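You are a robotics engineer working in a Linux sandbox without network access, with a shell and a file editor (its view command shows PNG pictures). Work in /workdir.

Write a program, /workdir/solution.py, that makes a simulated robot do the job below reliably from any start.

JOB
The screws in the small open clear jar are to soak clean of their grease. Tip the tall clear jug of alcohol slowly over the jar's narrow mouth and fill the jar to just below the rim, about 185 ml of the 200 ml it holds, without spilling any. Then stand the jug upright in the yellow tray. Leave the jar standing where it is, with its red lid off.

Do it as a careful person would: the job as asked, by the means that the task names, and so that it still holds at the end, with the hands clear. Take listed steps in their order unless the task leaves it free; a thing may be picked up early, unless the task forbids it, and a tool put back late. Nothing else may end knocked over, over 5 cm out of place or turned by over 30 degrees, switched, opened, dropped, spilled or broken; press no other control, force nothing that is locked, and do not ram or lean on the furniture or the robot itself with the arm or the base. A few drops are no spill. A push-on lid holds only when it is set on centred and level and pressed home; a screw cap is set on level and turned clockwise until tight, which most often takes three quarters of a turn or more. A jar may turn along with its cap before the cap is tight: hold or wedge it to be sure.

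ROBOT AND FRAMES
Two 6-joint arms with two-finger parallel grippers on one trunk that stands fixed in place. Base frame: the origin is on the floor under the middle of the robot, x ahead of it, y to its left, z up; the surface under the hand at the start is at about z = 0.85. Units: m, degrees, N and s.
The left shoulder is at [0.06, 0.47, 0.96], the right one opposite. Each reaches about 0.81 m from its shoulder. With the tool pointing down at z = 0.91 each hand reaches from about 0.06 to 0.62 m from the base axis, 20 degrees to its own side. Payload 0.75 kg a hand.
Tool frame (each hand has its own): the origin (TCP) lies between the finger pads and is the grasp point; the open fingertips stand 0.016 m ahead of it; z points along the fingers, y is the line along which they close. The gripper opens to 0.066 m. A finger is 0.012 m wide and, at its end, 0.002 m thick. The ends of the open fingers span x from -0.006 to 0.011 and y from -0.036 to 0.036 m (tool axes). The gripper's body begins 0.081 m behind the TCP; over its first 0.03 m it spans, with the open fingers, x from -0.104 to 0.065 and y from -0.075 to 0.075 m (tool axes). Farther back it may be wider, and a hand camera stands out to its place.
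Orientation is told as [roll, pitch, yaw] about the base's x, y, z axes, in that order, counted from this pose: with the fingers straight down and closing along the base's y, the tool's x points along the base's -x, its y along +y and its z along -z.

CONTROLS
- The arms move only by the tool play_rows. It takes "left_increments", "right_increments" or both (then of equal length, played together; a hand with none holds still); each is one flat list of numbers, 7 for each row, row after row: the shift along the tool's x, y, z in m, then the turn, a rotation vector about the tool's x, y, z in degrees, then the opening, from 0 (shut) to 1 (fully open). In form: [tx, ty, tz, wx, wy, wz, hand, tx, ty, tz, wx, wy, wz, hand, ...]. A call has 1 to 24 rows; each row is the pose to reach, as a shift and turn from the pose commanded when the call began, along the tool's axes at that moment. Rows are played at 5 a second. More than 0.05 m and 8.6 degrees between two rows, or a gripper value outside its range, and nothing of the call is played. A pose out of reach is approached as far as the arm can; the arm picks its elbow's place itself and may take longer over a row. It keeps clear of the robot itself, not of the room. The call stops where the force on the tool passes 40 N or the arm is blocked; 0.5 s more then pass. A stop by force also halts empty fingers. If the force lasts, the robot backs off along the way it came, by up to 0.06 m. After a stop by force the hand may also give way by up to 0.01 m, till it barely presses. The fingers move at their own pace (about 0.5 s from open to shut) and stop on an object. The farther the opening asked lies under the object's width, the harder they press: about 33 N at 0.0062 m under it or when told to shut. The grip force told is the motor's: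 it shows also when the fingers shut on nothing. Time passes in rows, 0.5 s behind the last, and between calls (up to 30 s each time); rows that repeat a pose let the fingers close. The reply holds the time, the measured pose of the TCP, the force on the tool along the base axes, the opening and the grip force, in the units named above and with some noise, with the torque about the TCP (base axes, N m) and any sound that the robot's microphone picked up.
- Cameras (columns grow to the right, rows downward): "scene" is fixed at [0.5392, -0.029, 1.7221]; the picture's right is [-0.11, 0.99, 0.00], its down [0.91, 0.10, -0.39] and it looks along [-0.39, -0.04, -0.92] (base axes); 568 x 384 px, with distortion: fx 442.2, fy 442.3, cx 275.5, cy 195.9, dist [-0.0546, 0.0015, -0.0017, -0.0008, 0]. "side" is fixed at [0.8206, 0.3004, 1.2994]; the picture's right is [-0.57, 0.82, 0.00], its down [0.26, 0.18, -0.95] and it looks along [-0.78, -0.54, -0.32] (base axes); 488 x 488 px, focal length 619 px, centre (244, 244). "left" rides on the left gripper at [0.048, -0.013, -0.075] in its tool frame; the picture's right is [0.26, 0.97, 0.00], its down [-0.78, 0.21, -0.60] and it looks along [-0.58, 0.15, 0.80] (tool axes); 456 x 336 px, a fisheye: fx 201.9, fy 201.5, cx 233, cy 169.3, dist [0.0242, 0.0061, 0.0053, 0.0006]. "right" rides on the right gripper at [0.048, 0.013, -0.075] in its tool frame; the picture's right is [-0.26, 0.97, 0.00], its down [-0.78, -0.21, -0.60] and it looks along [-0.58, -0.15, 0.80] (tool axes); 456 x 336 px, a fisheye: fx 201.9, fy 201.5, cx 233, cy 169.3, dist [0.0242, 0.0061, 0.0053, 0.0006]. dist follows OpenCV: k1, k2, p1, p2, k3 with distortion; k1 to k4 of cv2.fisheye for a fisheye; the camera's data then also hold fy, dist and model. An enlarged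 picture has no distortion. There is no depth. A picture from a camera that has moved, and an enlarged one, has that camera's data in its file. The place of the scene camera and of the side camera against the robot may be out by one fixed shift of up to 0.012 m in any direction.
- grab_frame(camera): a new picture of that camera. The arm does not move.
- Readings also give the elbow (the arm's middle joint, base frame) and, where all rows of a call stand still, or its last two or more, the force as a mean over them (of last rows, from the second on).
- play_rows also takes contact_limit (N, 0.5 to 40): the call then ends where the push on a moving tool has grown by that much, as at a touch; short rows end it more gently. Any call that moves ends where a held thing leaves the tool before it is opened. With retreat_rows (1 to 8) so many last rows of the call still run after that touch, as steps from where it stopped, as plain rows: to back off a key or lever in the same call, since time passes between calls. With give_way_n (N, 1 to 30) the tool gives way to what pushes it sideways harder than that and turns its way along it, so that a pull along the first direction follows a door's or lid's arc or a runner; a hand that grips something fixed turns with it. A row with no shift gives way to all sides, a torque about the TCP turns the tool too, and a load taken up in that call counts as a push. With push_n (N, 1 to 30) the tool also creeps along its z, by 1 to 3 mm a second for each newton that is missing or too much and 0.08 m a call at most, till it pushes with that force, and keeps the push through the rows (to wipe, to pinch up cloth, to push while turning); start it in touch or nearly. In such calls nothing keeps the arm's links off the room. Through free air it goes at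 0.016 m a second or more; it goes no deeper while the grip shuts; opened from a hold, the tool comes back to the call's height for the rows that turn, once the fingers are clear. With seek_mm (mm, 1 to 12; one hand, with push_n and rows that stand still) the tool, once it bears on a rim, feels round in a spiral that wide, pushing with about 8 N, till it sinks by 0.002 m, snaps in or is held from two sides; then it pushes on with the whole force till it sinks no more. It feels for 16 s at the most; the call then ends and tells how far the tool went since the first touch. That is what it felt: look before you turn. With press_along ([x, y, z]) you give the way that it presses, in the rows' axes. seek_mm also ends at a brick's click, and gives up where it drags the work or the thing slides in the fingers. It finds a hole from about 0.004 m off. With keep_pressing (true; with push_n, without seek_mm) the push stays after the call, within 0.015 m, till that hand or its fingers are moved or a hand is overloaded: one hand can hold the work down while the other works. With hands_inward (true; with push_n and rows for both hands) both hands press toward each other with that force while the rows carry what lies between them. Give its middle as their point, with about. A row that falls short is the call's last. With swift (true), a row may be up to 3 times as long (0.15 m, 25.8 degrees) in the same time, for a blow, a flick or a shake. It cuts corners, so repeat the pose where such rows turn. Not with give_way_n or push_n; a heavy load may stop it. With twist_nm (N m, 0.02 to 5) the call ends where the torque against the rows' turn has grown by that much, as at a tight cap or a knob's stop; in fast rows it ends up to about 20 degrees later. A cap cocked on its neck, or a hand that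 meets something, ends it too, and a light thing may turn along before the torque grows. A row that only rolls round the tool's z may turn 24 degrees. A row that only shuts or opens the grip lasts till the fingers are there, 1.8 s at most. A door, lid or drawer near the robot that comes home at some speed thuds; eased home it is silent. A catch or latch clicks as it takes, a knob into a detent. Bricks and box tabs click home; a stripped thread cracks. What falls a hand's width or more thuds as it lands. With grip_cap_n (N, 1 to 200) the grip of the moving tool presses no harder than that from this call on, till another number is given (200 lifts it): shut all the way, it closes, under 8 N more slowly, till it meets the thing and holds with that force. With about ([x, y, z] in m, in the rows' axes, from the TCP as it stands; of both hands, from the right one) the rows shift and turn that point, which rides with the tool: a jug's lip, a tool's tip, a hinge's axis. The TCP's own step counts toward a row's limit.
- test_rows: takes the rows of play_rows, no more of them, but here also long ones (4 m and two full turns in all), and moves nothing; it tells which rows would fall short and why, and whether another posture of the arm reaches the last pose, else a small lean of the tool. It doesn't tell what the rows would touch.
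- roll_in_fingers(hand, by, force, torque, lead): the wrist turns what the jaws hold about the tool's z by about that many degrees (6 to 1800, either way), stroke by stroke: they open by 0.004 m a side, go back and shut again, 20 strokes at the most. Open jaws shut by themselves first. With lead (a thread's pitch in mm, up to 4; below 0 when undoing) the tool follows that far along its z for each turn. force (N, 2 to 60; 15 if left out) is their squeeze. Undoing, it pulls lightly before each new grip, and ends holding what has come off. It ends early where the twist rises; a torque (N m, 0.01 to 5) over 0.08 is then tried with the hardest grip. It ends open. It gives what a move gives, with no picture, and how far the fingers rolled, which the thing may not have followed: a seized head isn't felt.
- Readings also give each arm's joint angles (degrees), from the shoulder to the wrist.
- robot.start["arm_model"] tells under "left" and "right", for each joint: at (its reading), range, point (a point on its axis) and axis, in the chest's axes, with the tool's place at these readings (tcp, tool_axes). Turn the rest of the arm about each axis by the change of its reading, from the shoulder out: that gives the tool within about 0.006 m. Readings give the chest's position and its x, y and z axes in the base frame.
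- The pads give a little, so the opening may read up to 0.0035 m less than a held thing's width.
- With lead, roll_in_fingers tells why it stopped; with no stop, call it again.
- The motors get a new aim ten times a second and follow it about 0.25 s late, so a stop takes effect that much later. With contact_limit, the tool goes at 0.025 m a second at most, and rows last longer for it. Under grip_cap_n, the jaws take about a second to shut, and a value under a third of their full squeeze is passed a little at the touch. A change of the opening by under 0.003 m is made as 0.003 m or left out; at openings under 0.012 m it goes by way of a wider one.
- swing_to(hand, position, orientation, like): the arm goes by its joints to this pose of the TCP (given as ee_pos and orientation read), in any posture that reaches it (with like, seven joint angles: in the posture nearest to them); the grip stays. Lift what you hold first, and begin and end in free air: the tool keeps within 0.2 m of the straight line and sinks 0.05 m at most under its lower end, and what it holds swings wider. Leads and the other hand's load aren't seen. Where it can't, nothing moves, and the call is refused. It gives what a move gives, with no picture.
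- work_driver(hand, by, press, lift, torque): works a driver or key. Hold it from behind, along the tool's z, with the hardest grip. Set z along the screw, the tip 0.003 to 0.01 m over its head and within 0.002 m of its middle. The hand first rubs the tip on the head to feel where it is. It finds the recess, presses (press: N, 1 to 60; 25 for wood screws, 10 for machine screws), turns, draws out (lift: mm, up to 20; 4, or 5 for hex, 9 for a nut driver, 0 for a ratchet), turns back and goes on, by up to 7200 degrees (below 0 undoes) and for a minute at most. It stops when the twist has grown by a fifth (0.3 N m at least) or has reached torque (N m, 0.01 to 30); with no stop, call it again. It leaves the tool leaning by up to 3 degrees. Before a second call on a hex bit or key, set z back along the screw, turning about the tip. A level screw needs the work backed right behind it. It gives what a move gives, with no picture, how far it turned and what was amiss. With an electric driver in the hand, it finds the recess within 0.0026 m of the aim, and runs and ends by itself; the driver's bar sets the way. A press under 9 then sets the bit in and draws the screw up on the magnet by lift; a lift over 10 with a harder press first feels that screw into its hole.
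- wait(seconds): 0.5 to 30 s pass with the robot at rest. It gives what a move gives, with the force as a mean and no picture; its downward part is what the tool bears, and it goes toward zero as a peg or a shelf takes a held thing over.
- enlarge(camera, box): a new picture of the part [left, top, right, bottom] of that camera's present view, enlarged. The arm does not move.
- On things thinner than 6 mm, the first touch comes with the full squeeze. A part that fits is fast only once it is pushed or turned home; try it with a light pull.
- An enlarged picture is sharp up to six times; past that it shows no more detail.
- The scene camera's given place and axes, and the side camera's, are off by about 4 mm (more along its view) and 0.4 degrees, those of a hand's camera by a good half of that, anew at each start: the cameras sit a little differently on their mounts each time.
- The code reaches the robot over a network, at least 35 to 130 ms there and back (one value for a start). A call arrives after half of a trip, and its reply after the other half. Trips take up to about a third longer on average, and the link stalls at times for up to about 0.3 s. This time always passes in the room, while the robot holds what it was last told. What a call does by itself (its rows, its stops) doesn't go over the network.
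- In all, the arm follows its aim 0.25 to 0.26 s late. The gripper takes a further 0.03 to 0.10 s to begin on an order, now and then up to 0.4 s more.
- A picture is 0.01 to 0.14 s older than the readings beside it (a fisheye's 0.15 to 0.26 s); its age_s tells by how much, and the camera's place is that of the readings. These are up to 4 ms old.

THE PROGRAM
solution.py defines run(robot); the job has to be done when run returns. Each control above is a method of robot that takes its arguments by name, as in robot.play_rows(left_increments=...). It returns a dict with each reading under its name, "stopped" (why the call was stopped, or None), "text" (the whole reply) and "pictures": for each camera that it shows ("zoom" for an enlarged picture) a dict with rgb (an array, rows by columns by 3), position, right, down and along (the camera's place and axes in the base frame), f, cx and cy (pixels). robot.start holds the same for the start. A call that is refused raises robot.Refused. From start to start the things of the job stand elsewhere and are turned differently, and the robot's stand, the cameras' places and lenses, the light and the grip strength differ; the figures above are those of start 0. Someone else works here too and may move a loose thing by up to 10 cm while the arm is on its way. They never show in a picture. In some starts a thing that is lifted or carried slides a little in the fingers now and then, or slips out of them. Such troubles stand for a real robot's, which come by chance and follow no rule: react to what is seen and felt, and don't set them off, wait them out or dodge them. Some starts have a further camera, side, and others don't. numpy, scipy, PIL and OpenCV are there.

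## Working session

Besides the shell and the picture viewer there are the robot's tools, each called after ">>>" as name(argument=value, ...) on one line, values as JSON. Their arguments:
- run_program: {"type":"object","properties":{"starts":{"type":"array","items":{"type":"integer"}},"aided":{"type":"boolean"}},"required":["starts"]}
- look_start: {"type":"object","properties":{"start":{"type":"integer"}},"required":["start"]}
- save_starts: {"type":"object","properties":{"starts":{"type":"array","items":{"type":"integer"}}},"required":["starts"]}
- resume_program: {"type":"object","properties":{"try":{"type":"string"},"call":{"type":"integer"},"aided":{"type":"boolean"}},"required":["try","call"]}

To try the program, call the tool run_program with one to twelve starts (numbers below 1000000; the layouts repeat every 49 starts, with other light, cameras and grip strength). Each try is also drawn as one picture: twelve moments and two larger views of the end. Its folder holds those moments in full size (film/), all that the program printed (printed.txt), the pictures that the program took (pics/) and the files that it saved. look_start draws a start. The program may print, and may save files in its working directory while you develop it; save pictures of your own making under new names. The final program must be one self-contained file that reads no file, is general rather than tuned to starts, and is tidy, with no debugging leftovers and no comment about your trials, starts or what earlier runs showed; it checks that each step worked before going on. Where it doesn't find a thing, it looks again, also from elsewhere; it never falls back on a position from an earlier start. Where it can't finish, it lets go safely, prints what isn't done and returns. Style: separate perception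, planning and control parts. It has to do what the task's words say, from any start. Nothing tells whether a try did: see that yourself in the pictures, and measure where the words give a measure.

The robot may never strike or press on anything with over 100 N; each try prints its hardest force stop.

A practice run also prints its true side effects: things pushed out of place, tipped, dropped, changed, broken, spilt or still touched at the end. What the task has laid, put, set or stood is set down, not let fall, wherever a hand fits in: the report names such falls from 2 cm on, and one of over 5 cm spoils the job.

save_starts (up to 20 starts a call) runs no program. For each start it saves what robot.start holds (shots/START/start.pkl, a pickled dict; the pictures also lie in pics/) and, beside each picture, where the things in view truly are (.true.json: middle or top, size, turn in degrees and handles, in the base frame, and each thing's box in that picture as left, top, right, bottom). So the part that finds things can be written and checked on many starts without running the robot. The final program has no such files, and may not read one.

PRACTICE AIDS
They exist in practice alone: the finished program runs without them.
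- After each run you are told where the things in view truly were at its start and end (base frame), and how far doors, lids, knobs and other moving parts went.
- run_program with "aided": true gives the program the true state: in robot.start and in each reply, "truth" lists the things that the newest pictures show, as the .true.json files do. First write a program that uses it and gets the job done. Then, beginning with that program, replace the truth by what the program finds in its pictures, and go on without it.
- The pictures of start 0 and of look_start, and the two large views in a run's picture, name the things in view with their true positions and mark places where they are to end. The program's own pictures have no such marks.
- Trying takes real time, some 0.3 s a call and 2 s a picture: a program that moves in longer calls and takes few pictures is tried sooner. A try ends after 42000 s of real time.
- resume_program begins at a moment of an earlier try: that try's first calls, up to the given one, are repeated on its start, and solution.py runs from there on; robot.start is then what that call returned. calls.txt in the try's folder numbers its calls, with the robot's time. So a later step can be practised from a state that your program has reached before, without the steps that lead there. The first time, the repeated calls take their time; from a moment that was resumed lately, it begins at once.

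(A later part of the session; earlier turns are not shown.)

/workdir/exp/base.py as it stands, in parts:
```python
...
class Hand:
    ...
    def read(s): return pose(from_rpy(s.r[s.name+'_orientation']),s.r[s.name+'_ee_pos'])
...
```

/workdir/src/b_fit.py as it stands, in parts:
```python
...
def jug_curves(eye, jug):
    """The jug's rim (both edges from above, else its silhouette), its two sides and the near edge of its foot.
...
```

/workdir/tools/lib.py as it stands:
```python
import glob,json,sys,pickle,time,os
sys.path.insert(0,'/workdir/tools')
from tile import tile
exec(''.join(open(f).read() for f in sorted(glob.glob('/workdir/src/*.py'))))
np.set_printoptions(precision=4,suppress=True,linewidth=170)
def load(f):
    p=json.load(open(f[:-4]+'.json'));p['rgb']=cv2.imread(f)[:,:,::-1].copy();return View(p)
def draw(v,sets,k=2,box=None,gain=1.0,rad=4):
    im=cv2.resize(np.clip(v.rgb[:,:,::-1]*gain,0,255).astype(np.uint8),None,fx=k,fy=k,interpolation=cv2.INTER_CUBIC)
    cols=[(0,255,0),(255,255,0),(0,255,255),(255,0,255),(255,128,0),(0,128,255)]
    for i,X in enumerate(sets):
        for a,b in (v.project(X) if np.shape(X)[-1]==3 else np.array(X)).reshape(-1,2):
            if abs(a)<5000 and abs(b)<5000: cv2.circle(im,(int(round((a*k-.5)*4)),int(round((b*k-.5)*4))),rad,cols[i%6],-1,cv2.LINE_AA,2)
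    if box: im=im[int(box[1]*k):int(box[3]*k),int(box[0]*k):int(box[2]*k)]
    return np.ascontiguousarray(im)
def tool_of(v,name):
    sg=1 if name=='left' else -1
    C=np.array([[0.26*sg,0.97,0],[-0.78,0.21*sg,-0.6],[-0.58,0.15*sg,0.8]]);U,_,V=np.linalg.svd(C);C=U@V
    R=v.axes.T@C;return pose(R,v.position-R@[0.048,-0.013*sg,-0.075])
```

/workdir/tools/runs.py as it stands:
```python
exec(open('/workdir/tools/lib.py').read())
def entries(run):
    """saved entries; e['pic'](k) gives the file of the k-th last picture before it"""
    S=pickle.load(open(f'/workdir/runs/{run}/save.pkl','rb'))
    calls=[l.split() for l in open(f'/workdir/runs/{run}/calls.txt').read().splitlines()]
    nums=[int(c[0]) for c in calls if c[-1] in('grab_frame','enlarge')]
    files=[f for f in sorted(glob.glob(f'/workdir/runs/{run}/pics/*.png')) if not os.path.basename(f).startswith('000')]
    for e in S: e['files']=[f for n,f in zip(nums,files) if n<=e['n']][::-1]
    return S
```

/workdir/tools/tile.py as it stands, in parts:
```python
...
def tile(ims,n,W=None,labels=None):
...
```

>>> run_program(starts=[0,2,3,4,9,12,20,25], aided=true)

```text
start 0: the program ran to its end; ended at 503 s after 414 calls; force stops 0; side effects: spilled 2 ml, and the words allow no drop; picture: runs/009_start0/film.png
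truly, at the start (base frame, m): alcohol jug middle [0.435, -0.108, 0.91], turned 132.0 degrees; screw jar middle [0.347, 0.03, 0.891], turned -93.0 degrees; kitting tray floor top [0.275, -0.119, 0.853], turned -90.0 degrees; kitting tray middle [0.275, -0.119, 0.865], turned -90.0 degrees; lid middle [0.35, 0.25, 0.857], turned -90.0 degrees; test cube middle [0.55, 0.1, 0.865], turned -80.0 degrees; power bank middle [0.55, -0.27, 0.86], turned 10.0 degrees; test cube middle [0.58, 0.03, 0.865], turned -105.0 degrees; power bank middle [0.56, -0.12, 0.86], turned -10.0 degrees; battery drawer middle [0.39, -0.321, 0.743], slid to 0.0 (shut 0.0, open 0.32); hub bearing middle [0.58, 0.275, 0.875], slid to 0.0 (shut 0.0, open 0.006)
truly, at the end (base frame, m): alcohol jug middle [0.274, -0.128, 0.914], turned -122.0 degrees; screw jar middle [0.347, 0.03, 0.891], turned -93.0 degrees; kitting tray floor top [0.276, -0.118, 0.853], turned -90.0 degrees; lid middle [0.35, 0.25, 0.857], turned -90.0 degrees; hub bearing middle [0.56, 0.36, 0.875], slid to 0.0 (shut 0.0, open 0.006)
truly, parts that move: battery drawer slides from 0 (shut) to 320 (open) mm: 0 at the start, 0 to 0 on the way, 0 at the end; hub bearing slides from 0 (shut) to 6 (open) mm: 0 at the start, 0 to 0 on the way, 0 at the end; load stand zero button slides from 0 (shut) to 3 (open) mm: -0 at the start, -0 to -0 on the way, -0 at the end; load stand ram slides from 0 (shut) to 60 (open) mm: -0 at the start, -0 to -0 on the way, -0 at the end; wheel drawer slides from 0 (shut) to 320 (open) mm: 0 at the start, 0 to 0 on the way, 0 at the end; arbor press ram slides from 0 (shut) to 60 (open) mm: -0 at the start, -0 to -0 on the way, -0 at the end; load stand lever turns from 0 (shut) to 75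 (open) degrees: -0 at the start, -0 to -0 on the way, -0 at the end; crimper ram slides from 0 (shut) to 47 (open) mm: -0 at the start, -0 to -0 on the way, -0 at the end
Starting again, because the two cameras do not agree that the lip is over the jar
Starting again, because the two cameras do not agree that the lip is over the jar
Starting again, because the two cameras do not agree that the lip is over the jar
Starting again, because the two cameras do not agree that the lip is over the jar
Starting again, because the two cameras do not agree that the lip is over the jar
Done: the jar is filled and the jug stands in the tray.

start 2: the program ran to its end; ended at 136 s after 112 calls; force stops 0; side effects: none; picture: runs/009_start2/film.png
truly, at the start (base frame, m): alcohol jug middle [0.454, -0.27, 0.91], turned -97.0 degrees; screw jar middle [0.455, 0.001, 0.891], turned -141.0 degrees; kitting tray floor top [0.325, -0.133, 0.853], turned -90.0 degrees; kitting tray middle [0.325, -0.133, 0.865], turned -90.0 degrees; lid middle [0.4, 0.3, 0.857], turned -90.0 degrees; hub bearing middle [0.61, 0.41, 0.875], slid to 0.0 (shut 0.0, open 0.006); wheel hub middle [0.61, 0.41, 0.861], turned -90.0 degrees; hub bearing middle [0.63, 0.325, 0.875], slid to 0.0 (shut 0.0, open 0.006); cable lug middle [0.612, 0.605, 0.856], turned -78.0 degrees; wheel hub middle [0.63, 0.325, 0.861], turned -90.0 degrees; cable lug middle [0.6, 0.68, 0.856], turned -90.0 degrees; power bank middle [0.6, -0.22, 0.86], turned 10.0 degrees; battery drawer middle [0.44, -0.271, 0.743], slid to 0.0 (shut 0.0, open 0.32)
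truly, at the end (base frame, m): alcohol jug middle [0.454, -0.253, 0.91], turned -22.0 degrees; screw jar middle [0.455, 0.001, 0.891], turned -141.0 degrees; kitting tray floor top [0.325, -0.133, 0.853], turned -90.0 degrees; power bank middle [0.6, -0.22, 0.86], turned 10.0 degrees; kitting tray middle [0.325, -0.133, 0.865], turned -90.0 degrees; power bank middle [0.61, -0.07, 0.86], turned -10.0 degrees; battery drawer middle [0.44, -0.271, 0.743], slid to 0.0 (shut 0.0, open 0.32); wheel drawer middle [0.44, -0.271, 0.648], slid to 0.0 (shut 0.0, open 0.32); lid middle [0.4, 0.3, 0.857], turned -90.0 degrees; test cube middle [0.63, 0.08, 0.865], turned -105.0 degrees; load stand ram middle [0.82, -0.13, 1.03], slid to -0.0 (shut 0.0, open 0.06); stepper motor middle [0.79, -0.35, 0.88], turned -80.0 degrees; belt pulley middle [0.77, -0.42, 0.859], turned -90.0 degrees; load stand zero button middle [0.793, -0.013, 0.886], slid to -0.0 (shut 0.0, open 0.003); test cube middle [0.6, 0.15, 0.865], turned -80.0 degrees; load stand lever middle [0.846, -0.173, 1.155], turned to -0.0 degrees (shut 0.0, open 75.0)
truly, parts that move: hub bearing slides from 0 (shut) to 6 (open) mm: 0 at the start, 0 to 0 on the way, 0 at the end; battery drawer slides from 0 (shut) to 320 (open) mm: 0 at the start, 0 to 0 on the way, 0 at the end; wheel drawer slides from 0 (shut) to 320 (open) mm: 0 at the start, 0 to 0 on the way, 0 at the end; load stand ram slides from 0 (shut) to 60 (open) mm: -0 at the start, -0 to -0 on the way, -0 at the end; load stand zero button slides from 0 (shut) to 3 (open) mm: -0 at the start, -0 to -0 on the way, -0 at the end; frame drawer slides from 0 (shut) to 320 (open) mm: 0 at the start, 0 to 0 on the way, 0 at the end; load stand lever turns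 from 0 (shut) to 75 (open) degrees: -0 at the start, -0 to -0 on the way, -0 at the end
Starting again, because the jug has slid in the fingers
Starting again, because the jug has slid in the fingers
Starting again, because the jug has slid in the fingers
Starting again, because the jug has slid in the fingers
y", line 1550, in g
    try: r=f(*a,**k)
           ~^^^^^^^^
  File "solution.py", line 1059, in follow
    self.play(commands)
    ~~~~~~~~~^^^^^^^^^^
  File "solution.py", line 1587, in _p
    q0=a.links.joints(a.pose);c0=a.links.joints(a.command);_play(a,c)
                                                           ~~~~~^^^^^
  File "solution.py", line 1038, in play
    raise Setback(f"the {self.name} arm was stopped ({reply['stopped']})")
<run_path>.Setback: the right arm was stopped (stopped in row 6 (right hand): the held thing left the tool; the commanded pose is now the measured one)

start 3: the program ran to its end; ended at 443 s after 344 calls; force stops 0; side effects: spilled 3 ml, and the words allow no drop; picture: runs/009_start3/film.png
truly, at the start (base frame, m): alcohol jug middle [0.423, -0.183, 0.91], turned 179.0 degrees; screw jar middle [0.468, 0.099, 0.891], turned 122.0 degrees; kitting tray floor top [0.281, -0.109, 0.853], turned 95.0 degrees; kitting tray middle [0.281, -0.109, 0.865], turned 95.0 degrees; lid middle [0.35, 0.25, 0.857], turned -90.0 degrees; power bank middle [0.55, -0.27, 0.86], turned 10.0 degrees; power bank middle [0.56, -0.12, 0.86], turned -10.0 degrees; test cube middle [0.55, 0.1, 0.865], turned -80.0 degrees; test cube middle [0.58, 0.03, 0.865], turned -105.0 degrees; battery drawer middle [0.39, -0.321, 0.743], slid to 0.0 (shut 0.0, open 0.32); hub bearing middle [0.58, 0.275, 0.875],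 slid to 0.0 (shut 0.0, open 0.006)
truly, at the end (base frame, m): alcohol jug middle [0.281, -0.068, 0.914], turned -164.0 degrees; screw jar middle [0.469, 0.1, 0.891], turned 122.0 degrees; kitting tray floor top [0.281, -0.109, 0.853], turned 95.0 degrees; lid middle [0.35, 0.25, 0.857], turned -90.0 degrees; hub bearing middle [0.56, 0.36, 0.875], slid to 0.0 (shut 0.0, open 0.006); cable lug middle [0.562, 0.555, 0.856], turned -78.0 degrees
truly, parts that move: battery drawer slides from 0 (shut) to 320 (open) mm: 0 at the start, 0 to 0 on the way, 0 at the end; hub bearing slides from 0 (shut) to 6 (open) mm: 0 at the start, 0 to 0 on the way, 0 at the end; load stand ram slides from 0 (shut) to 60 (open) mm: -0 at the start, -0 to -0 on the way, -0 at the end; wheel drawer slides from 0 (shut) to 320 (open) mm: 0 at the start, 0 to 0 on the way, 0 at the end; load stand zero button slides from 0 (shut) to 3 (open) mm: -0 at the start, -0 to -0 on the way, -0 at the end; load stand lever turns from 0 (shut) to 75 (open) degrees: -0 at the start, -0 to -0 on the way, -0 at the end; arbor press ram slides from 0 (shut) to 60 (open) mm: -0 at the start, -0 to -0 on the way, -0 at the end; crimper lever turns from 0 (shut) to 75 (open) degrees: -0 at the start, -0 to -0 on the way, -0 at the end
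Starting again, because the jug is not where it stood
Starting again, because the jug has slid in the fingers
Starting again, because the two cameras do not agree that the lip is over the jar
Starting again, because the two cameras do not agree that the lip is over the jar
Done: the jar is filled and the jug stands in the tray.

start 4: the program ran to its end; ended at 101 s after 108 calls; force stops 0; side effects: spilled 2 ml, and the words allow no drop; picture: runs/009_start4/film.png
truly, at the start (base frame, m): alcohol jug middle [0.425, -0.221, 0.91], turned -38.0 degrees; screw jar middle [0.405, -0.068, 0.891], turned -16.0 degrees; kitting tray floor top [0.275, -0.118, 0.853], turned -90.0 degrees; hub bearing middle [0.56, 0.36, 0.875], slid to 0.0 (shut 0.0, open 0.006); cable lug middle [0.562, 0.555, 0.856], turned -78.0 degrees; wheel hub middle [0.56, 0.36, 0.861], turned -90.0 degrees; lid middle [0.35, 0.25, 0.857], turned -90.0 degrees; power bank middle [0.55, -0.27, 0.86], turned 10.0 degrees; cable lug middle [0.55, 0.63, 0.856], turned -90.0 degrees; hub bearing middle [0.58, 0.275, 0.875], slid to 0.0 (shut 0.0, open 0.006); wheel hub middle [0.58, 0.275, 0.861], turned -90.0 degrees; crimper ram middle [0.78, 0.42, 1.014], slid to -0.0 (shut 0.0, open 0.047); battery drawer middle [0.39, -0.321, 0.743], slid to 0.0 (shut 0.0, open 0.32); kitting tray middle [0.275, -0.118, 0.865], turned -90.0 degrees; crimper lever middle [0.806, 0.377, 1.125], turned to -0.0 degrees (shut 0.0, open 75.0); power bank middle [0.56, -0.12, 0.86], turned -10.0 degrees
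truly, at the end (base frame, m): alcohol jug middle [0.274, -0.114, 0.914], turned -9.0 degrees; screw jar middle [0.405, -0.068, 0.891], turned -16.0 degrees; kitting tray floor top [0.275, -0.118, 0.853], turned -90.0 degrees; lid middle [0.35, 0.25, 0.857], turned -90.0 degrees; hub bearing middle [0.56, 0.36, 0.875], slid to 0.0 (shut 0.0, open 0.006)
truly, parts that move: hub bearing slides from 0 (shut) to 6 (open) mm: 0 at the start, 0 to 0 on the way, 0 at the end; crimper ram slides from 0 (shut) to 47 (open) mm: -0 at the start, -0 to -0 on the way, -0 at the end; battery drawer slides from 0 (shut) to 320 (open) mm: 0 at the start, 0 to 0 on the way, 0 at the end; crimper lever turns from 0 (shut) to 75 (open) degrees: -0 at the start, -0 to -0 on the way, -0 at the end; wheel drawer slides from 0 (shut) to 320 (open) mm: 0 at the start, 0 to 0 on the way, 0 at the end; load stand ram slides from 0 (shut) to 60 (open) mm: -0 at the start, -0 to -0 on the way, -0 at the end; load stand zero button slides from 0 (shut) to 3 (open) mm: -0 at the start, -0 to -0 on the way, -0 at the end; load stand lever turns from 0 (shut) to 75 (open) degrees: -0 at the start, -0 to -0 on the way, -0 at the end
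Done: the jar is filled and the jug stands in the tray.

start 9: the program ran to its end; ended at 596 s after 445 calls; force stops 0; side effects: spilled 4 ml or g; spilled 4 ml, and the words allow no drop; something was spilt; picture: runs/009_start9/film.png
truly, at the start (base frame, m): alcohol jug middle [0.438, -0.329, 0.91], turned 31.0 degrees; screw jar middle [0.42, -0.069, 0.891], turned 77.0 degrees; kitting tray floor top [0.287, -0.263, 0.853], turned -96.0 degrees; hub bearing middle [0.56, 0.36, 0.875], slid to 0.0 (shut 0.0, open 0.006); kitting tray middle [0.287, -0.263, 0.865], turned -96.0 degrees; cable lug middle [0.562, 0.555, 0.856], turned -78.0 degrees; wheel hub middle [0.56, 0.36, 0.861], turned -90.0 degrees; lid middle [0.35, 0.25, 0.857], turned -90.0 degrees; cable lug middle [0.55, 0.63, 0.856], turned -90.0 degrees; hub bearing middle [0.58, 0.275, 0.875], slid to 0.0 (shut 0.0, open 0.006); power bank middle [0.55, -0.27, 0.86], turned 10.0 degrees; wheel hub middle [0.58, 0.275, 0.861], turned -90.0 degrees; crimper ram middle [0.78, 0.42, 1.014], slid to -0.0 (shut 0.0, open 0.047); battery drawer middle [0.39, -0.321, 0.743], slid to 0.0 (shut 0.0, open 0.32); crimper lever middle [0.806, 0.377, 1.125], turned to -0.0 degrees (shut 0.0, open 75.0)
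truly, at the end (base frame, m): alcohol jug middle [0.279, 0.019, 0.91], turned 122.0 degrees; screw jar middle [0.422, -0.07, 0.891], turned 76.0 degrees; kitting tray floor top [0.287, -0.263, 0.853], turned -96.0 degrees; test cube middle [0.55, 0.1, 0.865], turned -80.0 degrees; lid middle [0.35, 0.25, 0.857], turned -90.0 degrees; test cube middle [0.58, 0.03, 0.865], turned -105.0 degrees; kitting tray middle [0.287, -0.263, 0.865], turned -96.0 degrees; power bank middle [0.56, -0.12, 0.86], turned -10.0 degrees; power bank middle [0.55, -0.27, 0.86], turned 10.0 degrees; hub bearing middle [0.58, 0.275, 0.875], slid to 0.0 (shut 0.0, open 0.006); wheel hub middle [0.58, 0.275, 0.861], turned -90.0 degrees; hub bearing middle [0.56, 0.36, 0.875], slid to 0.0 (shut 0.0, open 0.006)
truly, parts that move: hub bearing slides from 0 (shut) to 6 (open) mm: 0 at the start, 0 to 0 on the way, 0 at the end; crimper ram slides from 0 (shut) to 47 (open) mm: -0 at the start, -0 to -0 on the way, -0 at the end; battery drawer slides from 0 (shut) to 320 (open) mm: 0 at the start, 0 to 0 on the way, 0 at the end; crimper lever turns from 0 (shut) to 75 (open) degrees: -0 at the start, -0 to -0 on the way, -0 at the end; wheel drawer slides from 0 (shut) to 320 (open) mm: 0 at the start, 0 to 0 on the way, 0 at the end; load stand ram slides from 0 (shut) to 60 (open) mm: -0 at the start, -0 to -0 on the way, -0 at the end; load stand lever turns from 0 (shut) to 75 (open) degrees: -0 at the start, -0 to -0 on the way, -0 at the end; load stand zero button slides from 0 (shut) to 3 (open) mm: -0 at the start, -0 to -0 on the way, -0 at the end
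Starting again, because the two cameras do not agree that the lip is over the jar
Starting again, because the two cameras do not agree that the lip is over the jar
Starting again, because the two cameras do not agree that the lip is over the jar
Starting again, because the two cameras do not agree that the lip is over the jar
Starting again, because the two cameras do not agree that the lip is over the jar
Starting again, because the two cameras do not agree that the lip is over the jar
Starting again, because the two cameras do not agree that the lip is over the jar
Starting again, because the right arm was stopped (stopped in row 11 (right hand): the held thing left the tool; the commanded pose is now the measured one)
the measured one)

During handling of the above exception, another exception occurred:

Traceback (most recent call last):
  File "solution.py", line 1593, in run
    try: _run(robot)
         ~~~~^^^^^^^
  File "solution.py", line 1518, in run
    job.recover()
    ~~~~~~~~~~~^^
  File "solution.py", line 1506, in recover
    carrier.track()
    ~~~~~~~~~~~~~^^
  File "solution.py", line 1550, in g
    try: r=f(*a,**k)
           ~^^^^^^^^
  File "solution.py", line 1234, in track
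    raise Setback("the jug is no longer in the fingers")
<run_path>.Setback: the jug is no longer in the fingers

start 12: the program ran to its end; ended at 219 s after 186 calls; force stops 0; side effects: spilled 5 ml or g; spilled 5 ml, and the words allow no drop; something was spilt; picture: runs/009_start12/film.png
truly, at the start (base frame, m): alcohol jug middle [0.343, -0.074, 0.91], turned 72.0 degrees; screw jar middle [0.454, 0.209, 0.891], turned -146.0 degrees; kitting tray floor top [0.295, 0.122, 0.853], turned -92.0 degrees; lid middle [0.35, 0.3, 0.857], turned -90.0 degrees; kitting tray middle [0.295, 0.122, 0.865], turned -92.0 degrees; test cube middle [0.55, 0.15, 0.865], turned -80.0 degrees; hub bearing middle [0.58, 0.325, 0.875], slid to 0.0 (shut 0.0, open 0.006); wheel hub middle [0.58, 0.325, 0.861], turned -90.0 degrees; hub bearing middle [0.56, 0.41, 0.875], slid to 0.0 (shut 0.0, open 0.006); test cube middle [0.58, 0.08, 0.865], turned -105.0 degrees; wheel hub middle [0.56, 0.41, 0.861], turned -90.0 degrees
truly, at the end (base frame, m): alcohol jug middle [0.291, 0.124, 0.914], turned 144.0 degrees; screw jar middle [0.454, 0.209, 0.891], turned -146.0 degrees; kitting tray floor top [0.295, 0.122, 0.853], turned -92.0 degrees; lid middle [0.35, 0.3, 0.857], turned -90.0 degrees; hub bearing middle [0.56, 0.41, 0.875], slid to 0.0 (shut 0.0, open 0.006); wheel hub middle [0.56, 0.41, 0.861], turned -90.0 degrees
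truly, parts that move: hub bearing slides from 0 (shut) to 6 (open) mm: 0 at the start, 0 to 0 on the way, 0 at the end; battery drawer slides from 0 (shut) to 320 (open) mm: 0 at the start, 0 to 0 on the way, 0 at the end; wheel drawer slides from 0 (shut) to 320 (open) mm: 0 at the start, 0 to 0 on the way, 0 at the end; load stand zero button slides from 0 (shut) to 3 (open) mm: -0 at the start, -0 to -0 on the way, -0 at the end; frame drawer slides from 0 (shut) to 320 (open) mm: 0 at the start, 0 to 0 on the way, 0 at the end; arbor press ram slides from 0 (shut) to 60 (open) mm: -0 at the start, -0 to -0 on the way, -0 at the end; arbor press lever turns from 0 (shut) to 75 (open) degrees: -0 at the start, -0 to -0 on the way, -0 at the end; load stand ram slides from 0 (shut) to 60 (open) mm: -0 at the start, -0 to -0 on the way, -0 at the end
Starting again, because the jug has slid in the fingers
Done: the jar is filled and the jug stands in the tray.

start 20: the program ran to its end; ended at 109 s after 116 calls; force stops 0; side effects: spilled 2 ml, and the words allow no drop; picture: runs/009_start20/film.png
truly, at the start (base frame, m): alcohol jug middle [0.422, -0.208, 0.91], turned -109.0 degrees; screw jar middle [0.396, 0.015, 0.891], turned 92.0 degrees; kitting tray floor top [0.275, -0.126, 0.853], turned -90.0 degrees; kitting tray middle [0.275, -0.126, 0.865], turned -90.0 degrees; hub bearing middle [0.56, 0.36, 0.875], slid to 0.0 (shut 0.0, open 0.006); cable lug middle [0.562, 0.555, 0.856], turned -78.0 degrees; wheel hub middle [0.56, 0.36, 0.861], turned -90.0 degrees; lid middle [0.35, 0.25, 0.857], turned -90.0 degrees; cable lug middle [0.55, 0.63, 0.856], turned -90.0 degrees; hub bearing middle [0.58, 0.275, 0.875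], slid to 0.0 (shut 0.0, open 0.006); wheel hub middle [0.58, 0.275, 0.861], turned -90.0 degrees; power bank middle [0.55, -0.27, 0.86], turned 10.0 degrees; power bank middle [0.56, -0.12, 0.86], turned -10.0 degrees; crimper ram middle [0.78, 0.42, 1.014], slid to -0.0 (shut 0.0, open 0.047); crimper lever middle [0.806, 0.377, 1.125], turned to -0.0 degrees (shut 0.0, open 75.0); battery drawer middle [0.39, -0.321, 0.743], slid to 0.0 (shut 0.0, open 0.32)
truly, at the end (base frame, m): alcohol jug middle [0.267, -0.123, 0.914], turned -80.0 degrees; screw jar middle [0.396, 0.015, 0.891], turned 92.0 degrees; kitting tray floor top [0.275, -0.126, 0.853], turned -90.0 degrees; lid middle [0.35, 0.25, 0.857], turned -90.0 degrees; hub bearing middle [0.56, 0.36, 0.875], slid to 0.0 (shut 0.0, open 0.006)
truly, parts that move: hub bearing slides from 0 (shut) to 6 (open) mm: 0 at the start, 0 to 0 on the way, 0 at the end; crimper ram slides from 0 (shut) to 47 (open) mm: -0 at the start, -0 to -0 on the way, -0 at the end; crimper lever turns from 0 (shut) to 75 (open) degrees: -0 at the start, -0 to -0 on the way, -0 at the end; battery drawer slides from 0 (shut) to 320 (open) mm: 0 at the start, 0 to 0 on the way, 0 at the end; wheel drawer slides from 0 (shut) to 320 (open) mm: 0 at the start, 0 to 0 on the way, 0 at the end; load stand ram slides from 0 (shut) to 60 (open) mm: -0 at the start, -0 to -0 on the way, -0 at the end; load stand zero button slides from 0 (shut) to 3 (open) mm: -0 at the start, -0 to -0 on the way, -0 at the end; load stand lever turns from 0 (shut) to 75 (open) degrees: -0 at the start, -0 to -0 on the way, -0 at the end
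Done: the jar is filled and the jug stands in the tray.

start 25: the program ran to its end; ended at 230 s after 170 calls; force stops 0; side effects: alcohol jug tipped; spilled 271 ml or g; spilled 271 ml, and the words allow no drop; something was spilt; picture: runs/009_start25/film.png
truly, at the start (base frame, m): alcohol jug middle [0.442, -0.126, 0.91], turned 124.0 degrees; screw jar middle [0.436, 0.044, 0.891], turned -151.0 degrees; kitting tray floor top [0.275, 0.011, 0.853], turned -90.0 degrees; kitting tray middle [0.275, 0.011, 0.865], turned -90.0 degrees; lid middle [0.35, 0.25, 0.857], turned -90.0 degrees; test cube middle [0.55, 0.1, 0.865], turned -80.0 degrees; power bank middle [0.56, -0.12, 0.86], turned -10.0 degrees; power bank middle [0.55, -0.27, 0.86], turned 10.0 degrees; test cube middle [0.58, 0.03, 0.865], turned -105.0 degrees; hub bearing middle [0.58, 0.275, 0.875], slid to 0.0 (shut 0.0, open 0.006)
truly, at the end (base frame, m): alcohol jug middle [0.404, -0.285, 0.89], turned -178.0 degrees; screw jar middle [0.436, 0.044, 0.891], turned -151.0 degrees; kitting tray floor top [0.275, 0.011, 0.853], turned -90.0 degrees; lid middle [0.35, 0.25, 0.857], turned -90.0 degrees; hub bearing middle [0.56, 0.36, 0.875], slid to 0.0 (shut 0.0, open 0.006); cable lug middle [0.562, 0.555, 0.856], turned -78.0 degrees
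truly, parts that move: hub bearing slides from 0 (shut) to 6 (open) mm: 0 at the start, 0 to 0 on the way, 0 at the end; battery drawer slides from 0 (shut) to 320 (open) mm: 0 at the start, 0 to 0 on the way, 0 at the end; load stand ram slides from 0 (shut) to 60 (open) mm: -0 at the start, -0 to -0 on the way, -0 at the end; load stand zero button slides from 0 (shut) to 3 (open) mm: -0 at the start, -0 to -0 on the way, -0 at the end; wheel drawer slides from 0 (shut) to 320 (open) mm: 0 at the start, 0 to 0 on the way, 0 at the end; load stand lever turns from 0 (shut) to 75 (open) degrees: -0 at the start, -0 to -0 on the way, -0 at the end; arbor press ram slides from 0 (shut) to 60 (open) mm: -0 at the start, -0 to -0 on the way, -0 at the end; frame drawer slides from 0 (shut) to 320 (open) mm: 0 at the start, 0 to 0 on the way, 0 at the end
Starting again, because the jug is not where it stood
Starting again, because the jug is not where it stood
Starting again, because the jug is not where it stood
Starting again, because the jug is not where it stood
Starting again, because the jug is not where it stood
Starting again, because the jug is not where it stood
Starting again, because the jug is not where it stood
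Starting again, because the jug is not where it stood
Starting again, because the jug is not where it stood
Starting again, because no camera shows the jug
Starting again, because no camera shows the jug
Starting again, because no camera shows the jug
Not done.
```

```bash
cd /workdir; for s in 2; do echo == $s; grep -v -e follow runs/009_start$s/log.txt | cut -c1-190 | head -70; done
```

```text
== 2
  5.4 #5 fit_jug [ 0.6 -1.1 -3.7] lean 0.3 q 0.74 (0.09s)
  5.4 #5 find_tray [ 326.  -129.8  880.1] share 1.00  (0.13s)
  5.4 #5 survey jug [ 454.3 -267.3  970. ] jar [457.2   2.4 917. ] tray [ 326.  -129.8  880.1] (1.06s)
  5.4 #5 plan_leg right lean 30 pours True tray True cost 2.2 (1.07s)
 11.4 #7 fit_jug [ 1.  -7.5 -4.5] lean 2.8 q 0.69 (0.30s)
 11.4 #7 jug_surface 52.0 V 284 score 0.39 (0.01s)
 13.3 #9 fit_jug [1.7 0.4 1.1] lean 0.2 q 0.63 (0.12s)
 13.3 #9 jug_surface 54.0 V 275 score 0.47 (0.01s)
 13.3 #9 reach_for offset [ 2.8 -7.  -3.4] up [-0.0036  0.0465  0.9989] V 275 (0.47s)
 15.7 #11 fit_jug [-0.1  2.6 10.8] lean 1.8 q 0.54 (0.06s)
 16.8 #13 fit_jug [-1.6  0.1  6.6] lean 0.8 q 0.58 (0.07s)
 17.9 #15 fit_jug [-0.1  0.1 11. ] lean 1.9 q 0.51 (0.06s)
 20.8 #18 search_held_jug [  5.5   5.6 -19.3] q 0.50 (0.10s)
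 20.8 #18 track centre [ -5.6 -38.3 -13. ] axis [-0.46  -0.002 -0.888] depth 14.2 q 0.50 gap 0.0046 tilt 1.0 3 (0.13s)
 20.8 #19 track centre [ -6.1 -38.  -13.1] axis [-0.465 -0.001 -0.885] depth 14.5 q 0.49 gap 0.0046 tilt 0.8 3 (0.03s)
 23.1 #21 track centre [ -5.  -39.7 -11.8] axis [-0.452 -0.044 -0.891] depth 14.5 q 0.47 gap 0.0044 tilt 3.4 3 (0.03s)
 36.5 #30 let_go  (0.02s)
 36.5 #30 set_down at [ 453.7 -264.4  979.9] vs plan [  1.3   0.2 -18.5] (0.11s)
 39.9 #34 fit_jug [ 0.4 -0.8 -3.6] lean 0.3 q 0.74 (0.09s)
 39.9 #34 find_tray [ 326.  -129.8  880.2] share 1.00  (0.13s)
 39.9 #34 survey jug [ 457.5 -263.1  970. ] jar [457.2   2.4 917. ] tray [ 326.  -129.8  880.2] (1.08s)
 39.9 #34 plan_leg right lean 30 pours True tray True cost 2.2 (1.02s)
 45.9 #36 fit_jug [ 1.3 -7.8 -4.2] lean 2.6 q 0.69 (0.26s)
 45.9 #36 jug_surface 52.0 V 284 score 0.37 (0.01s)
 47.8 #38 fit_jug [ 0.8  1.2 -0. ] lean 0.6 q 0.62 (0.11s)
 47.8 #38 jug_surface 53.5 V 277 score 0.44 (0.01s)
 47.8 #38 reach_for offset [ 2.1 -6.7 -4.2] up [0.0075 0.0494 0.9988] V 277 (0.42s)
 50.1 #40 fit_jug [-0.9  2.  11.8] lean 1.3 q 0.58 (0.07s)
 51.3 #42 fit_jug [ 1.4 -1.4 11.4] lean 2.1 q 0.57 (0.07s)
 52.6 #44 fit_jug [ 0.2  0.3 10.5] lean 1.9 q 0.54 (0.07s)
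 55.4 #47 search_held_jug [  5.4   4.3 -35.8] q 0.52 (0.11s)
 55.4 #47 track centre [  1.5 -39.4   0.4] axis [-0.463 -0.015 -0.886] depth -0.4 q 0.52 gap 0.004 tilt 1.4 1 (0.14s)
 55.4 #48 track centre [  1.3 -39.4   0.4] axis [-0.466 -0.017 -0.885] depth -0.3 q 0.52 gap 0.004 tilt 1.4 1 (0.03s)
 58.1 #50 track centre [  3. -40.   2.] axis [-0.442 -0.07  -0.894] depth -0.3 q 0.55 gap 0.0038 tilt 4.7 4 (0.03s)
 74.7 #61 let_go  (0.02s)
 74.7 #61 set_down at [ 458.8 -263.1  970.3] vs plan [  0.6  -0.9 -33.4] (0.13s)
 78.0 #65 fit_jug [ 0.7 -0.9 -3.9] lean 0.3 q 0.75 (0.10s)
 78.0 #65 find_tray [ 326.  -129.9  880.2] share 1.00  (0.13s)
 78.0 #65 survey jug [ 459.7 -260.1  970. ] jar [457.2   2.4 917. ] tray [ 326.  -129.9  880.2] (1.08s)
 78.0 #65 plan_leg right lean 30 pours True tray True cost 2.2 (1.03s)
 84.3 #67 fit_jug [ 0.9 -7.7 -4. ] lean 2.7 q 0.70 (0.24s)
 84.3 #67 jug_surface 53.0 V 279 score 0.42 (0.01s)
 86.1 #69 fit_jug [1.2 0.9 0.2] lean 0.1 q 0.63 (0.11s)
 86.1 #69 jug_surface 53.5 V 277 score 0.49 (0.01s)
 86.1 #69 reach_for offset [ 2.1 -6.8 -3.8] up [0.003  0.047  0.9989] V 277 (0.40s)
 88.5 #71 fit_jug [ 0.3  2.2 12.6] lean 2.0 q 0.58 (0.08s)
 89.6 #73 fit_jug [-0.  -0.8 10.3] lean 1.6 q 0.57 (0.07s)
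 90.9 #75 fit_jug [ 0.9 -0.7 10.7] lean 1.7 q 0.53 (0.07s)
 93.8 #78 search_held_jug [  6.6   4.8 -35.6] q 0.55 (0.11s)
 93.8 #78 track centre [ -0.1 -39.1   0.6] axis [-0.445 -0.005 -0.895] depth -0.3 q 0.55 gap 0.0044 tilt 1.3 2 (0.14s)
 93.8 #79 search_held_jug [ 0.4  0.2 -0.2] q 0.50 (0.14s)
 93.8 #79 track centre [ -0.4 -39.1   0.9] axis [-0.45  -0.006 -0.893] depth -0.4 q 0.50 gap 0.0044 tilt 1.1 2 (0.17s)
 96.6 #81 track centre [  0.3 -39.7   1.6] axis [-0.448 -0.028 -0.893] depth -0.4 q 0.51 gap 0.0044 tilt 3.7 3 (0.03s)
114.6 #93 let_go  (0.02s)
114.6 #93 set_down at [ 461.5 -257.5  967. ] vs plan [  0.7   1.9 -36.6] (0.17s)
118.1 #97 fit_jug [ 0.9 -1.  -3.3] lean 0.3 q 0.74 (0.09s)
118.1 #97 find_tray [ 326.  -129.8  880.1] share 1.00  (0.13s)
118.1 #97 survey jug [ 462.7 -258.1  970. ] jar [457.2   2.4 917. ] tray [ 326.  -129.8  880.1] (1.11s)
118.1 #97 plan_leg right lean 30 pours True tray True cost 2.2 (0.99s)
124.2 #99 fit_jug [ 0.2 -7.6 -4.4] lean 2.8 q 0.70 (0.27s)
124.2 #99 jug_surface 53.5 V 277 score 0.51 (0.01s)
126.1 #101 fit_jug [1.9 0.7 0.8] lean 0.2 q 0.63 (0.12s)
126.1 #101 jug_surface 53.5 V 277 score 0.51 (0.01s)
126.1 #101 reach_for offset [ 2.1 -6.9 -3.7] up [0.0073 0.0478 0.9988] V 277 (0.45s)
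128.4 #103 fit_jug [-0.6  2.2 11.9] lean 1.0 q 0.56 (0.07s)
129.6 #105 fit_jug [-0.7  0.4  7. ] lean 0.9 q 0.57 (0.08s)
130.7 #107 fit_jug [ 0.3 -1.1 10.1] lean 0.3 q 0.52 (0.08s)
133.6 #110 search_held_jug [  4.3   5.7 -18.5] q 0.51 (0.19s)
133.6 #110 track centre [ -5.8 -38.2 -15.3] axis [-0.496 -0.002 -0.869] depth 16.2 q 0.51 gap 0.0036 tilt 0.7 2 (0.24s)
133.6 #111 track centre [ -5.8 -38.1 -15.3] axis [-0.495 -0.001 -0.869] depth 16.2 q 0.51 gap 0.0036 tilt 0.7 2 (0.06s)
```

```bash
cd /workdir; for s in 0; do echo == $s; grep -e measure -e take_pl -e plan_leg -e reach_for runs/009_start$s/log.txt | cut -c1-230 | head -70; done
```

```text
== 0
  8.2 #5 plan_leg right lean 20 pours True tray True cost 0.8 (1.05s)
 17.6 #9 reach_for offset [3.6 8.2 2.4] up [-0.0514  0.0141  0.9986] V 289 (0.44s)
 42.9 #29 take_places yaw -40.0 brim 52.6 seen [ 4.1 -6.2 -2.5] [ 0.0115 -0.0212  0.9997] eye 102 0.24 (0.39s)
 45.4 #35 measure 2 exp [  8.3  -0.0  61.9  43.5] own [  6.3  -1.3  69.7  43.5] 0.40 obs [  5.7   0.6  69.0  42.0] 0.44 -> [  6.1  -1.0  68.8  42.7] gap 26.8 ff -85 true 42 (0.20s)
 48.5 #40 measure 2 exp [  6.6   0.2  38.3  47.6] own [  8.3   2.9  35.4  47.4] 0.36 obs [  7.8   4.0  39.9  46.9] 0.65 -> [  8.1   1.4  38.7  47.3] gap 8.1 ff -57 true 47 (0.16s)
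 50.9 #45 measure 1 exp [  5.1   1.3  25.8  50.5] own [  5.3   2.9  24.1  50.4] 0.33 obs [  5.5   4.5  28.0  50.1] 0.69 -> [  6.0   1.2  26.6  50.3] gap 2.4 ff -36 true 50 (0.14s)
 88.2 #67 plan_leg right lean 20 pours True tray True cost 0.8 (1.17s)
 98.4 #71 reach_for offset [2.1 9.3 1.8] up [-0.0546  0.0111  0.9984] V 289 (0.53s)
124.1 #91 take_places yaw -40.0 brim 52.6 seen [ 4.5 -6.1 -2.3] [ 0.0101 -0.0222  0.9997] eye 102 0.24 (0.45s)
126.4 #97 measure 2 exp [  2.4  -0.1  50.3  42.9] own [ -0.7  -0.0  54.2  42.9] 0.39 obs [ -2.4   0.8  56.6  41.1] 0.53 -> [ -1.7  -0.8  55.6  42.0] gap 22.3 ff -89 true 41 (0.23s)
129.9 #102 measure 2 exp [  6.2  -1.3  40.1  47.4] own [  8.2   1.6  36.0  47.3] 0.38 obs [  6.4   0.8  42.7  46.5] 0.61 -> [  6.9  -0.6  41.5  46.9] gap 10.7 ff -59 true 47 (0.18s)
132.5 #107 measure 1 exp [ 10.6   1.6  29.9  50.8] own [ 11.4   4.0  27.4  50.8] 0.31 obs [  7.4   3.0  28.8  50.1] 0.66 -> [  8.3   1.6  28.6  50.5] gap 2.7 ff -34 true 50 (0.15s)
169.8 #129 plan_leg right lean 20 pours True tray True cost 0.8 (0.81s)
179.3 #133 reach_for offset [3.  8.9 1.9] up [-0.0587  0.0111  0.9982] V 289 (0.41s)
202.2 #149 take_places yaw -40.0 brim 52.6 seen [ 5.4 -6.8 -2.8] [ 0.0122 -0.0224  0.9997] eye 102 0.28 (0.46s)
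204.5 #155 measure 2 exp [ 10.8  -0.0  54.7  43.0] own [  8.6  -0.1  61.3  43.0] 0.39 obs [  7.3   2.1  61.1  41.6] 0.50 -> [  8.0  -0.0  60.5  42.3] gap 19.2 ff -87 true 42 (0.18s)
207.8 #160 measure 1 exp [  3.6   0.0  38.3  47.6] own [  4.8   1.2  37.4  47.6] 0.28 obs [  4.3   3.9  40.4  46.8] 0.65 -> [  4.9   0.1  38.9  47.2] gap 10.3 ff -57 true 47 (0.15s)
210.1 #165 measure 1 exp [  6.8   0.6  28.3  50.5] own [  6.8   2.8  27.2  50.5] 0.31 obs [  6.6   5.6  30.5  49.9] 0.71 -> [  7.5   0.6  28.7  50.2] gap 3.1 ff -36 true 50 (0.15s)
247.1 #187 plan_leg right lean 20 pours True tray True cost 0.8 (0.81s)
256.5 #191 reach_for offset [2.2 9.1 1.2] up [-0.0529  0.012   0.9985] V 289 (0.36s)
279.1 #207 take_places yaw -40.0 brim 52.6 seen [ 4.6 -5.5 -2.3] [ 0.0101 -0.0223  0.9997] eye 102 0.24 (0.33s)
281.3 #213 measure 2 exp [  9.7   0.2  54.9  43.2] own [  7.0  -0.4  59.5  43.2] 0.36 obs [  5.5   0.0  60.5  41.6] 0.52 -> [  6.0  -0.9  60.0  42.4] gap 20.3 ff -86 true 42 (0.16s)
284.6 #218 measure 1 exp [  6.2   1.0  39.3  47.3] own [  7.8   4.0  35.8  47.0] 0.35 obs [  6.6   4.2  40.9  46.4] 0.63 -> [  7.1   1.1  39.7  46.8] gap 9.1 ff -60 true 47 (0.15s)
287.1 #223 measure 1 exp [  5.8   0.7  28.0  50.4] own [  5.9   3.7  27.6  50.4] 0.28 obs [  5.9   4.5  30.1  50.0] 0.67 -> [  6.6   0.6  28.6  50.2] gap 3.5 ff -36 true 50 (0.15s)
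323.9 #245 plan_leg right lean 20 pours True tray True cost 0.8 (0.80s)
333.2 #249 reach_for offset [2.6 8.7 1.7] up [-0.0539  0.0104  0.9985] V 286 (0.34s)
357.9 #269 take_places yaw -40.0 brim 52.9 seen [ 4.3 -5.9 -2.3] [ 0.0107 -0.0202  0.9997] eye 102 0.24 (0.33s)
360.4 #275 measure 2 exp [  5.9   0.5  56.4  44.1] own [  3.9   0.3  61.2  44.1] 0.36 obs [  2.5   1.7  62.3  42.5] 0.49 -> [  3.1  -0.0  61.6  43.3] gap 24.4 ff -84 true 43 (0.15s)
363.4 #280 measure 1 exp [  7.1  -0.3  37.8  47.7] own [  7.7   2.5  39.1  48.0] 0.24 obs [  7.2   2.6  39.6  47.0] 0.66 -> [  7.7  -0.4  38.4  47.3] gap 8.1 ff -59 true 47 (0.13s)
366.0 #285 measure 1 exp [  5.3   0.1  26.7  50.8] own [  6.0   3.4  26.6  51.0] 0.26 obs [  6.1   3.6  29.4  50.8] 0.67 -> [  6.5  -0.0  27.8  50.8] gap 3.4 ff -34 true 51 (0.13s)
402.7 #307 plan_leg right lean 20 pours True tray True cost 0.8 (0.72s)
411.8 #311 reach_for offset [2.3 9.  1.7] up [-0.0521  0.0089  0.9986] V 286 (0.31s)
434.7 #327 take_places yaw -40.0 brim 52.9 seen [ 4.5 -5.6 -2.3] [ 0.0095 -0.0223  0.9997] eye 102 0.24 (0.30s)
437.0 #333 measure 2 exp [  8.3   1.4  57.1  43.6] own [  5.3   0.9  62.4  43.6] 0.51 obs [  6.0   5.2  59.5  44.4] 0.50 -> [  6.4   2.3  59.3  44.0] gap 21.3 ff -79 true 45 (0.15s)
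439.9 #338 measure 2 exp [  6.6   2.6  38.4  47.6] own [  7.2   2.2  41.6  47.6] 0.46 obs [  7.4   5.8  39.7  48.1] 0.67 -> [  7.8   2.7  38.7  47.9] gap 8.7 ff -55 true 48 (0.13s)
442.3 #343 measure 2 exp [  4.9  -2.4  22.5  51.0] own [  5.4  -2.4  25.2  51.0] 0.36 obs [  5.6   1.8  24.5  51.0] 0.71 -> [  6.1  -2.2  23.0  51.0] gap -0.1 ff -33 true 51 (0.12s)
447.8 #347 measure 2 exp [  1.4  -1.5  20.3  59.8] own [  0.9  -0.3  24.0  59.8] 0.38 obs [  1.3   3.0  22.5  60.0] 0.64 -> [  1.8  -0.8  21.1  59.9] gap 6.2 ff 46 true 60 (0.13s)
450.1 #351 measure 2 exp [ -0.2   1.5  17.8  62.7] own [ -0.6   2.5  21.1  62.7] 0.38 obs [ -0.6   6.3  19.5  63.0] 0.61 -> [  0.1   2.2  18.1  62.9] gap 6.0 ff 78 true 63 (0.12s)
452.6 #355 measure 2 exp [ -3.9   1.5  14.5  65.4] own [ -4.0   2.2  17.5  65.4] 0.36 obs [ -3.8   5.2  16.3  65.5] 0.60 -> [ -3.4   1.9  15.2  65.5] gap 5.9 ff 106 true 66 (0.14s)
454.9 #359 measure 2 exp [ -4.8  -0.0  10.7  68.4] own [ -4.9   0.3  13.4  68.4] 0.38 obs [ -4.6   3.8  12.3  68.5] 0.58 -> [ -4.2   0.3  11.1  68.5] gap 3.7 ff 137 true 69 (0.14s)
456.6 #364 measure 2 exp [ -6.1   0.7   9.4  69.5] own [ -6.5   0.6  11.6  69.5] 0.39 obs [ -6.5   4.2  11.4  69.4] 0.58 -> [ -6.0   0.6  10.1  69.5] gap 3.6 ff 148 true 69 (0.15s)
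458.8 #369 measure 2 exp [ -7.1  -0.2   9.6  70.7] own [ -7.6   0.4  11.2  70.7] 0.39 obs [ -7.4   3.2  10.9  70.5] 0.58 -> [ -6.9   0.1   9.9  70.6] gap 4.1 ff 158 true 70 (0.14s)
460.9 #374 measure 2 exp [ -6.7   0.0   9.8  71.9] own [ -6.6   0.5  11.5  71.8] 0.36 obs [ -6.8   2.9  10.7  71.8] 0.57 -> [ -6.4   0.4   9.9  71.8] gap 4.5 ff 170 true 72 (0.15s)
463.1 #379 measure 2 exp [ -3.3   0.9  10.0  72.9] own [ -4.0   2.0  10.1  72.8] 0.49 obs [ -6.5   3.7  10.1  72.8] 0.58 -> [ -5.5   1.3   9.4  72.8] gap 4.1 ff 180 true 73 (0.15s)
464.6 #384 measure 1 exp [ -9.7  -0.2   7.0  73.4] own [ -7.2   0.0   6.3  73.4] 0.25 obs [ -7.7   1.6   8.4  73.6] 0.58 -> [ -7.8  -0.1   7.6  73.5] gap 3.2 ff 186 true 74 (0.17s)
464.6 #388 measure 1 exp [ -7.8  -0.1   7.6  73.5] own [ -7.0   0.3   5.0  73.5] 0.19 obs [ -7.9   2.3   8.4  73.7] 0.56 -> [ -7.6  -0.1   7.6  73.6] gap 3.1 ff 186 true 74 (0.16s)
466.8 #392 measure 1 exp [ -8.4   0.1  11.9  63.5] own [ -9.4  -0.5   8.9  63.5] 0.22 obs [ -9.5   2.7  11.1  63.3] 0.56 -> [ -9.0   0.4  10.7  63.4] gap 3.2 ff 84 true 63 (0.15s)
```

```bash
cd /workdir; cat > my/v1.py <<'E'
exec(open('/workdir/tools/runs.py').read())
run=sys.argv[1];ns=[int(a) for a in sys.argv[2:]]
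S=entries(run);ims=[];labs=[]
for e in S:
    if e['kind']=='fit_jug' and e['n'] in ns:
        v=load(e['files'][0])
        ims.append(draw(v,[jug_curves(v.position,e['guess'])[0],jug_curves(v.position,e['fit'])[0]],k=2,gain=150/np.percentile(v.rgb,80)));labs.append('%d q%.2f'%(e['n'],e['q']))
    if e['kind']=='track' and e['n'] in ns:
        v=load(e['files'][0])
        ims.append(draw(v,[jug_curves(v.position,e['jug'])[0]],k=2,gain=150/np.percentile(v.rgb,80)));labs.append('%d'%e['n'])
cv2.imwrite('my/a.png',tile(ims,2,800,labs))
E
python my/v1.py 009_start2 9 11 13 18; grep -v -e follow runs/009_start25/log.txt | cut -c1-190 | head -60
```

```text
  8.6 #5 fit_jug [-0.6  0.  -1.2] lean 0.3 q 0.74 (0.09s)
  8.6 #5 find_tray [274.9  14.2 877.7] share 0.97  (0.13s)
  8.6 #5 survey jug [ 443.4 -123.4  970. ] jar [437.6  47.  917. ] tray [274.9  14.2 877.7] (1.06s)
  8.6 #5 plan_leg right lean 30 pours True tray True cost 2.6 (1.05s)
 15.7 #7 fit_jug [-2.1  7.4  9.2] lean 3.1 q 0.69 (0.26s)
 15.7 #7 jug_surface 54.0 V 275 score 0.47 (0.01s)
 17.9 #9 fit_jug [-0.   2.1 -1.8] lean 0.1 q 0.63 (0.11s)
 17.9 #9 jug_surface 54.5 V 272 score 0.43 (0.01s)
 17.9 #9 reach_for offset [-2.1  9.5  7.5] up [-0.0515 -0.022   0.9984] V 275 (0.44s)
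 20.6 #11 fit_jug [-3.  -1.2 -1.4] lean 0.9 q 0.45 (0.08s)
 27.3 #16 fit_jug [-1.   0.1 -0.9] lean 0.2 q 0.73 (0.10s)
 27.3 #16 find_tray [274.8  14.2 877.6] share 0.97  (0.14s)
 27.3 #16 survey jug [ 443.7 -136.6  970. ] jar [437.6  47.  917. ] tray [274.8  14.2 877.6] (1.06s)
 27.3 #16 plan_leg right lean 30 pours True tray True cost 2.6 (1.00s)
 34.2 #18 fit_jug [-1.7  7.   9.3] lean 3.2 q 0.68 (0.24s)
 34.2 #18 jug_surface 54.5 V 272 score 0.47 (0.01s)
 36.3 #20 fit_jug [-0.8  1.5 -2.2] lean 0.3 q 0.64 (0.11s)
 36.3 #20 jug_surface 54.0 V 275 score 0.46 (0.01s)
 36.3 #20 reach_for offset [-2.5  8.4  7.1] up [-0.0489 -0.0143  0.9987] V 272 (0.41s)
 38.9 #22 fit_jug [-3.1 -0.  -1.4] lean 0.7 q 0.48 (0.06s)
 44.4 #26 fit_jug [-0.9  0.7  0.5] lean 0.3 q 0.74 (0.08s)
 44.4 #26 find_tray [275.   14.1 877.8] share 0.97  (0.12s)
 44.4 #26 survey jug [ 428.5 -145.2  970. ] jar [437.6  47.  917. ] tray [275.   14.1 877.8] (0.97s)
 44.4 #26 plan_leg right lean 30 pours True tray True cost 2.6 (0.91s)
 50.9 #28 fit_jug [-2.   7.3  8.7] lean 3.1 q 0.67 (0.26s)
 50.9 #28 jug_surface 54.0 V 275 score 0.50 (0.01s)
 53.2 #30 fit_jug [-0.6  1.4 -2.1] lean 0.0 q 0.65 (0.10s)
 53.2 #30 jug_surface 54.0 V 275 score 0.44 (0.01s)
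 53.2 #30 reach_for offset [-2.7  8.7  6.6] up [-0.0512 -0.0165  0.9986] V 275 (0.42s)
 55.8 #32 fit_jug [-3.  -0.2 -0.3] lean 0.8 q 0.46 (0.07s)
 61.1 #36 fit_jug [-0.9  0.2  0.1] lean 0.2 q 0.73 (0.08s)
 61.1 #36 find_tray [274.9  14.2 877.8] share 0.99  (0.12s)
 61.1 #36 survey jug [ 424.  -149.6  970. ] jar [437.6  47.  917. ] tray [274.9  14.2 877.8] (0.97s)
 61.1 #36 plan_leg right lean 30 pours True tray True cost 2.6 (0.91s)
 67.6 #38 fit_jug [-2.   8.6  9.3] lean 3.2 q 0.67 (0.26s)
 67.6 #38 jug_surface 54.5 V 272 score 0.51 (0.01s)
 69.7 #40 fit_jug [-1.2 -0.  -2.1] lean 0.2 q 0.65 (0.11s)
 69.7 #40 jug_surface 54.0 V 275 score 0.43 (0.01s)
 69.7 #40 reach_for offset [-3.2  8.6  7.2] up [-0.0503 -0.0173  0.9986] V 272 (0.43s)
 72.3 #42 fit_jug [-2.5  0.1 -1.8] lean 0.8 q 0.45 (0.07s)
 77.7 #46 fit_jug [-0.8  0.5  0.9] lean 0.3 q 0.74 (0.11s)
 77.7 #46 find_tray [274.8  14.2 877.6] share 0.99  (0.15s)
 77.7 #46 survey jug [ 417.8 -163.1  970. ] jar [437.6  47.  917. ] tray [274.8  14.2 877.6] (1.24s)
 77.7 #46 plan_leg right lean 30 pours True tray True cost 2.6 (1.20s)
 84.4 #48 fit_jug [-2.3  8.6  9. ] lean 3.2 q 0.67 (0.32s)
 84.4 #48 jug_surface 54.0 V 275 score 0.49 (0.01s)
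 86.5 #50 fit_jug [-0.6 -0.  -1.6] lean 0.3 q 0.65 (0.13s)
 86.5 #50 jug_surface 54.0 V 275 score 0.45 (0.01s)
 86.5 #50 reach_for offset [-2.9  8.5  7.4] up [-0.0482 -0.0164  0.9987] V 275 (0.52s)
 89.1 #52 fit_jug [-3.8 -0.7 11.8] lean 1.4 q 0.47 (0.09s)
 94.3 #56 fit_jug [-0.9  0.2  0.9] lean 0.4 q 0.74 (0.09s)
 94.3 #56 find_tray [274.9  14.2 877.5] share 0.99  (0.14s)
 94.3 #56 survey jug [ 416.1 -174.4  970. ] jar [437.6  47.  917. ] tray [274.9  14.2 877.5] (1.10s)
 94.3 #56 plan_leg right lean 30 pours True tray True cost 2.6 (1.03s)
100.8 #58 fit_jug [-2.   6.9  8.8] lean 3.1 q 0.67 (0.30s)
100.8 #58 jug_surface 54.0 V 275 score 0.48 (0.01s)
102.8 #60 fit_jug [-0.4  1.9 -1.9] lean 0.2 q 0.66 (0.14s)
102.8 #60 jug_surface 54.0 V 275 score 0.45 (0.01s)
102.8 #60 reach_for offset [-2.4  8.8  6.8] up [-0.0497 -0.013   0.9987] V 275 (0.52s)
105.4 #62 fit_jug [-4.1 -0.9 13.1] lean 1.5 q 0.48 (0.08s)
```

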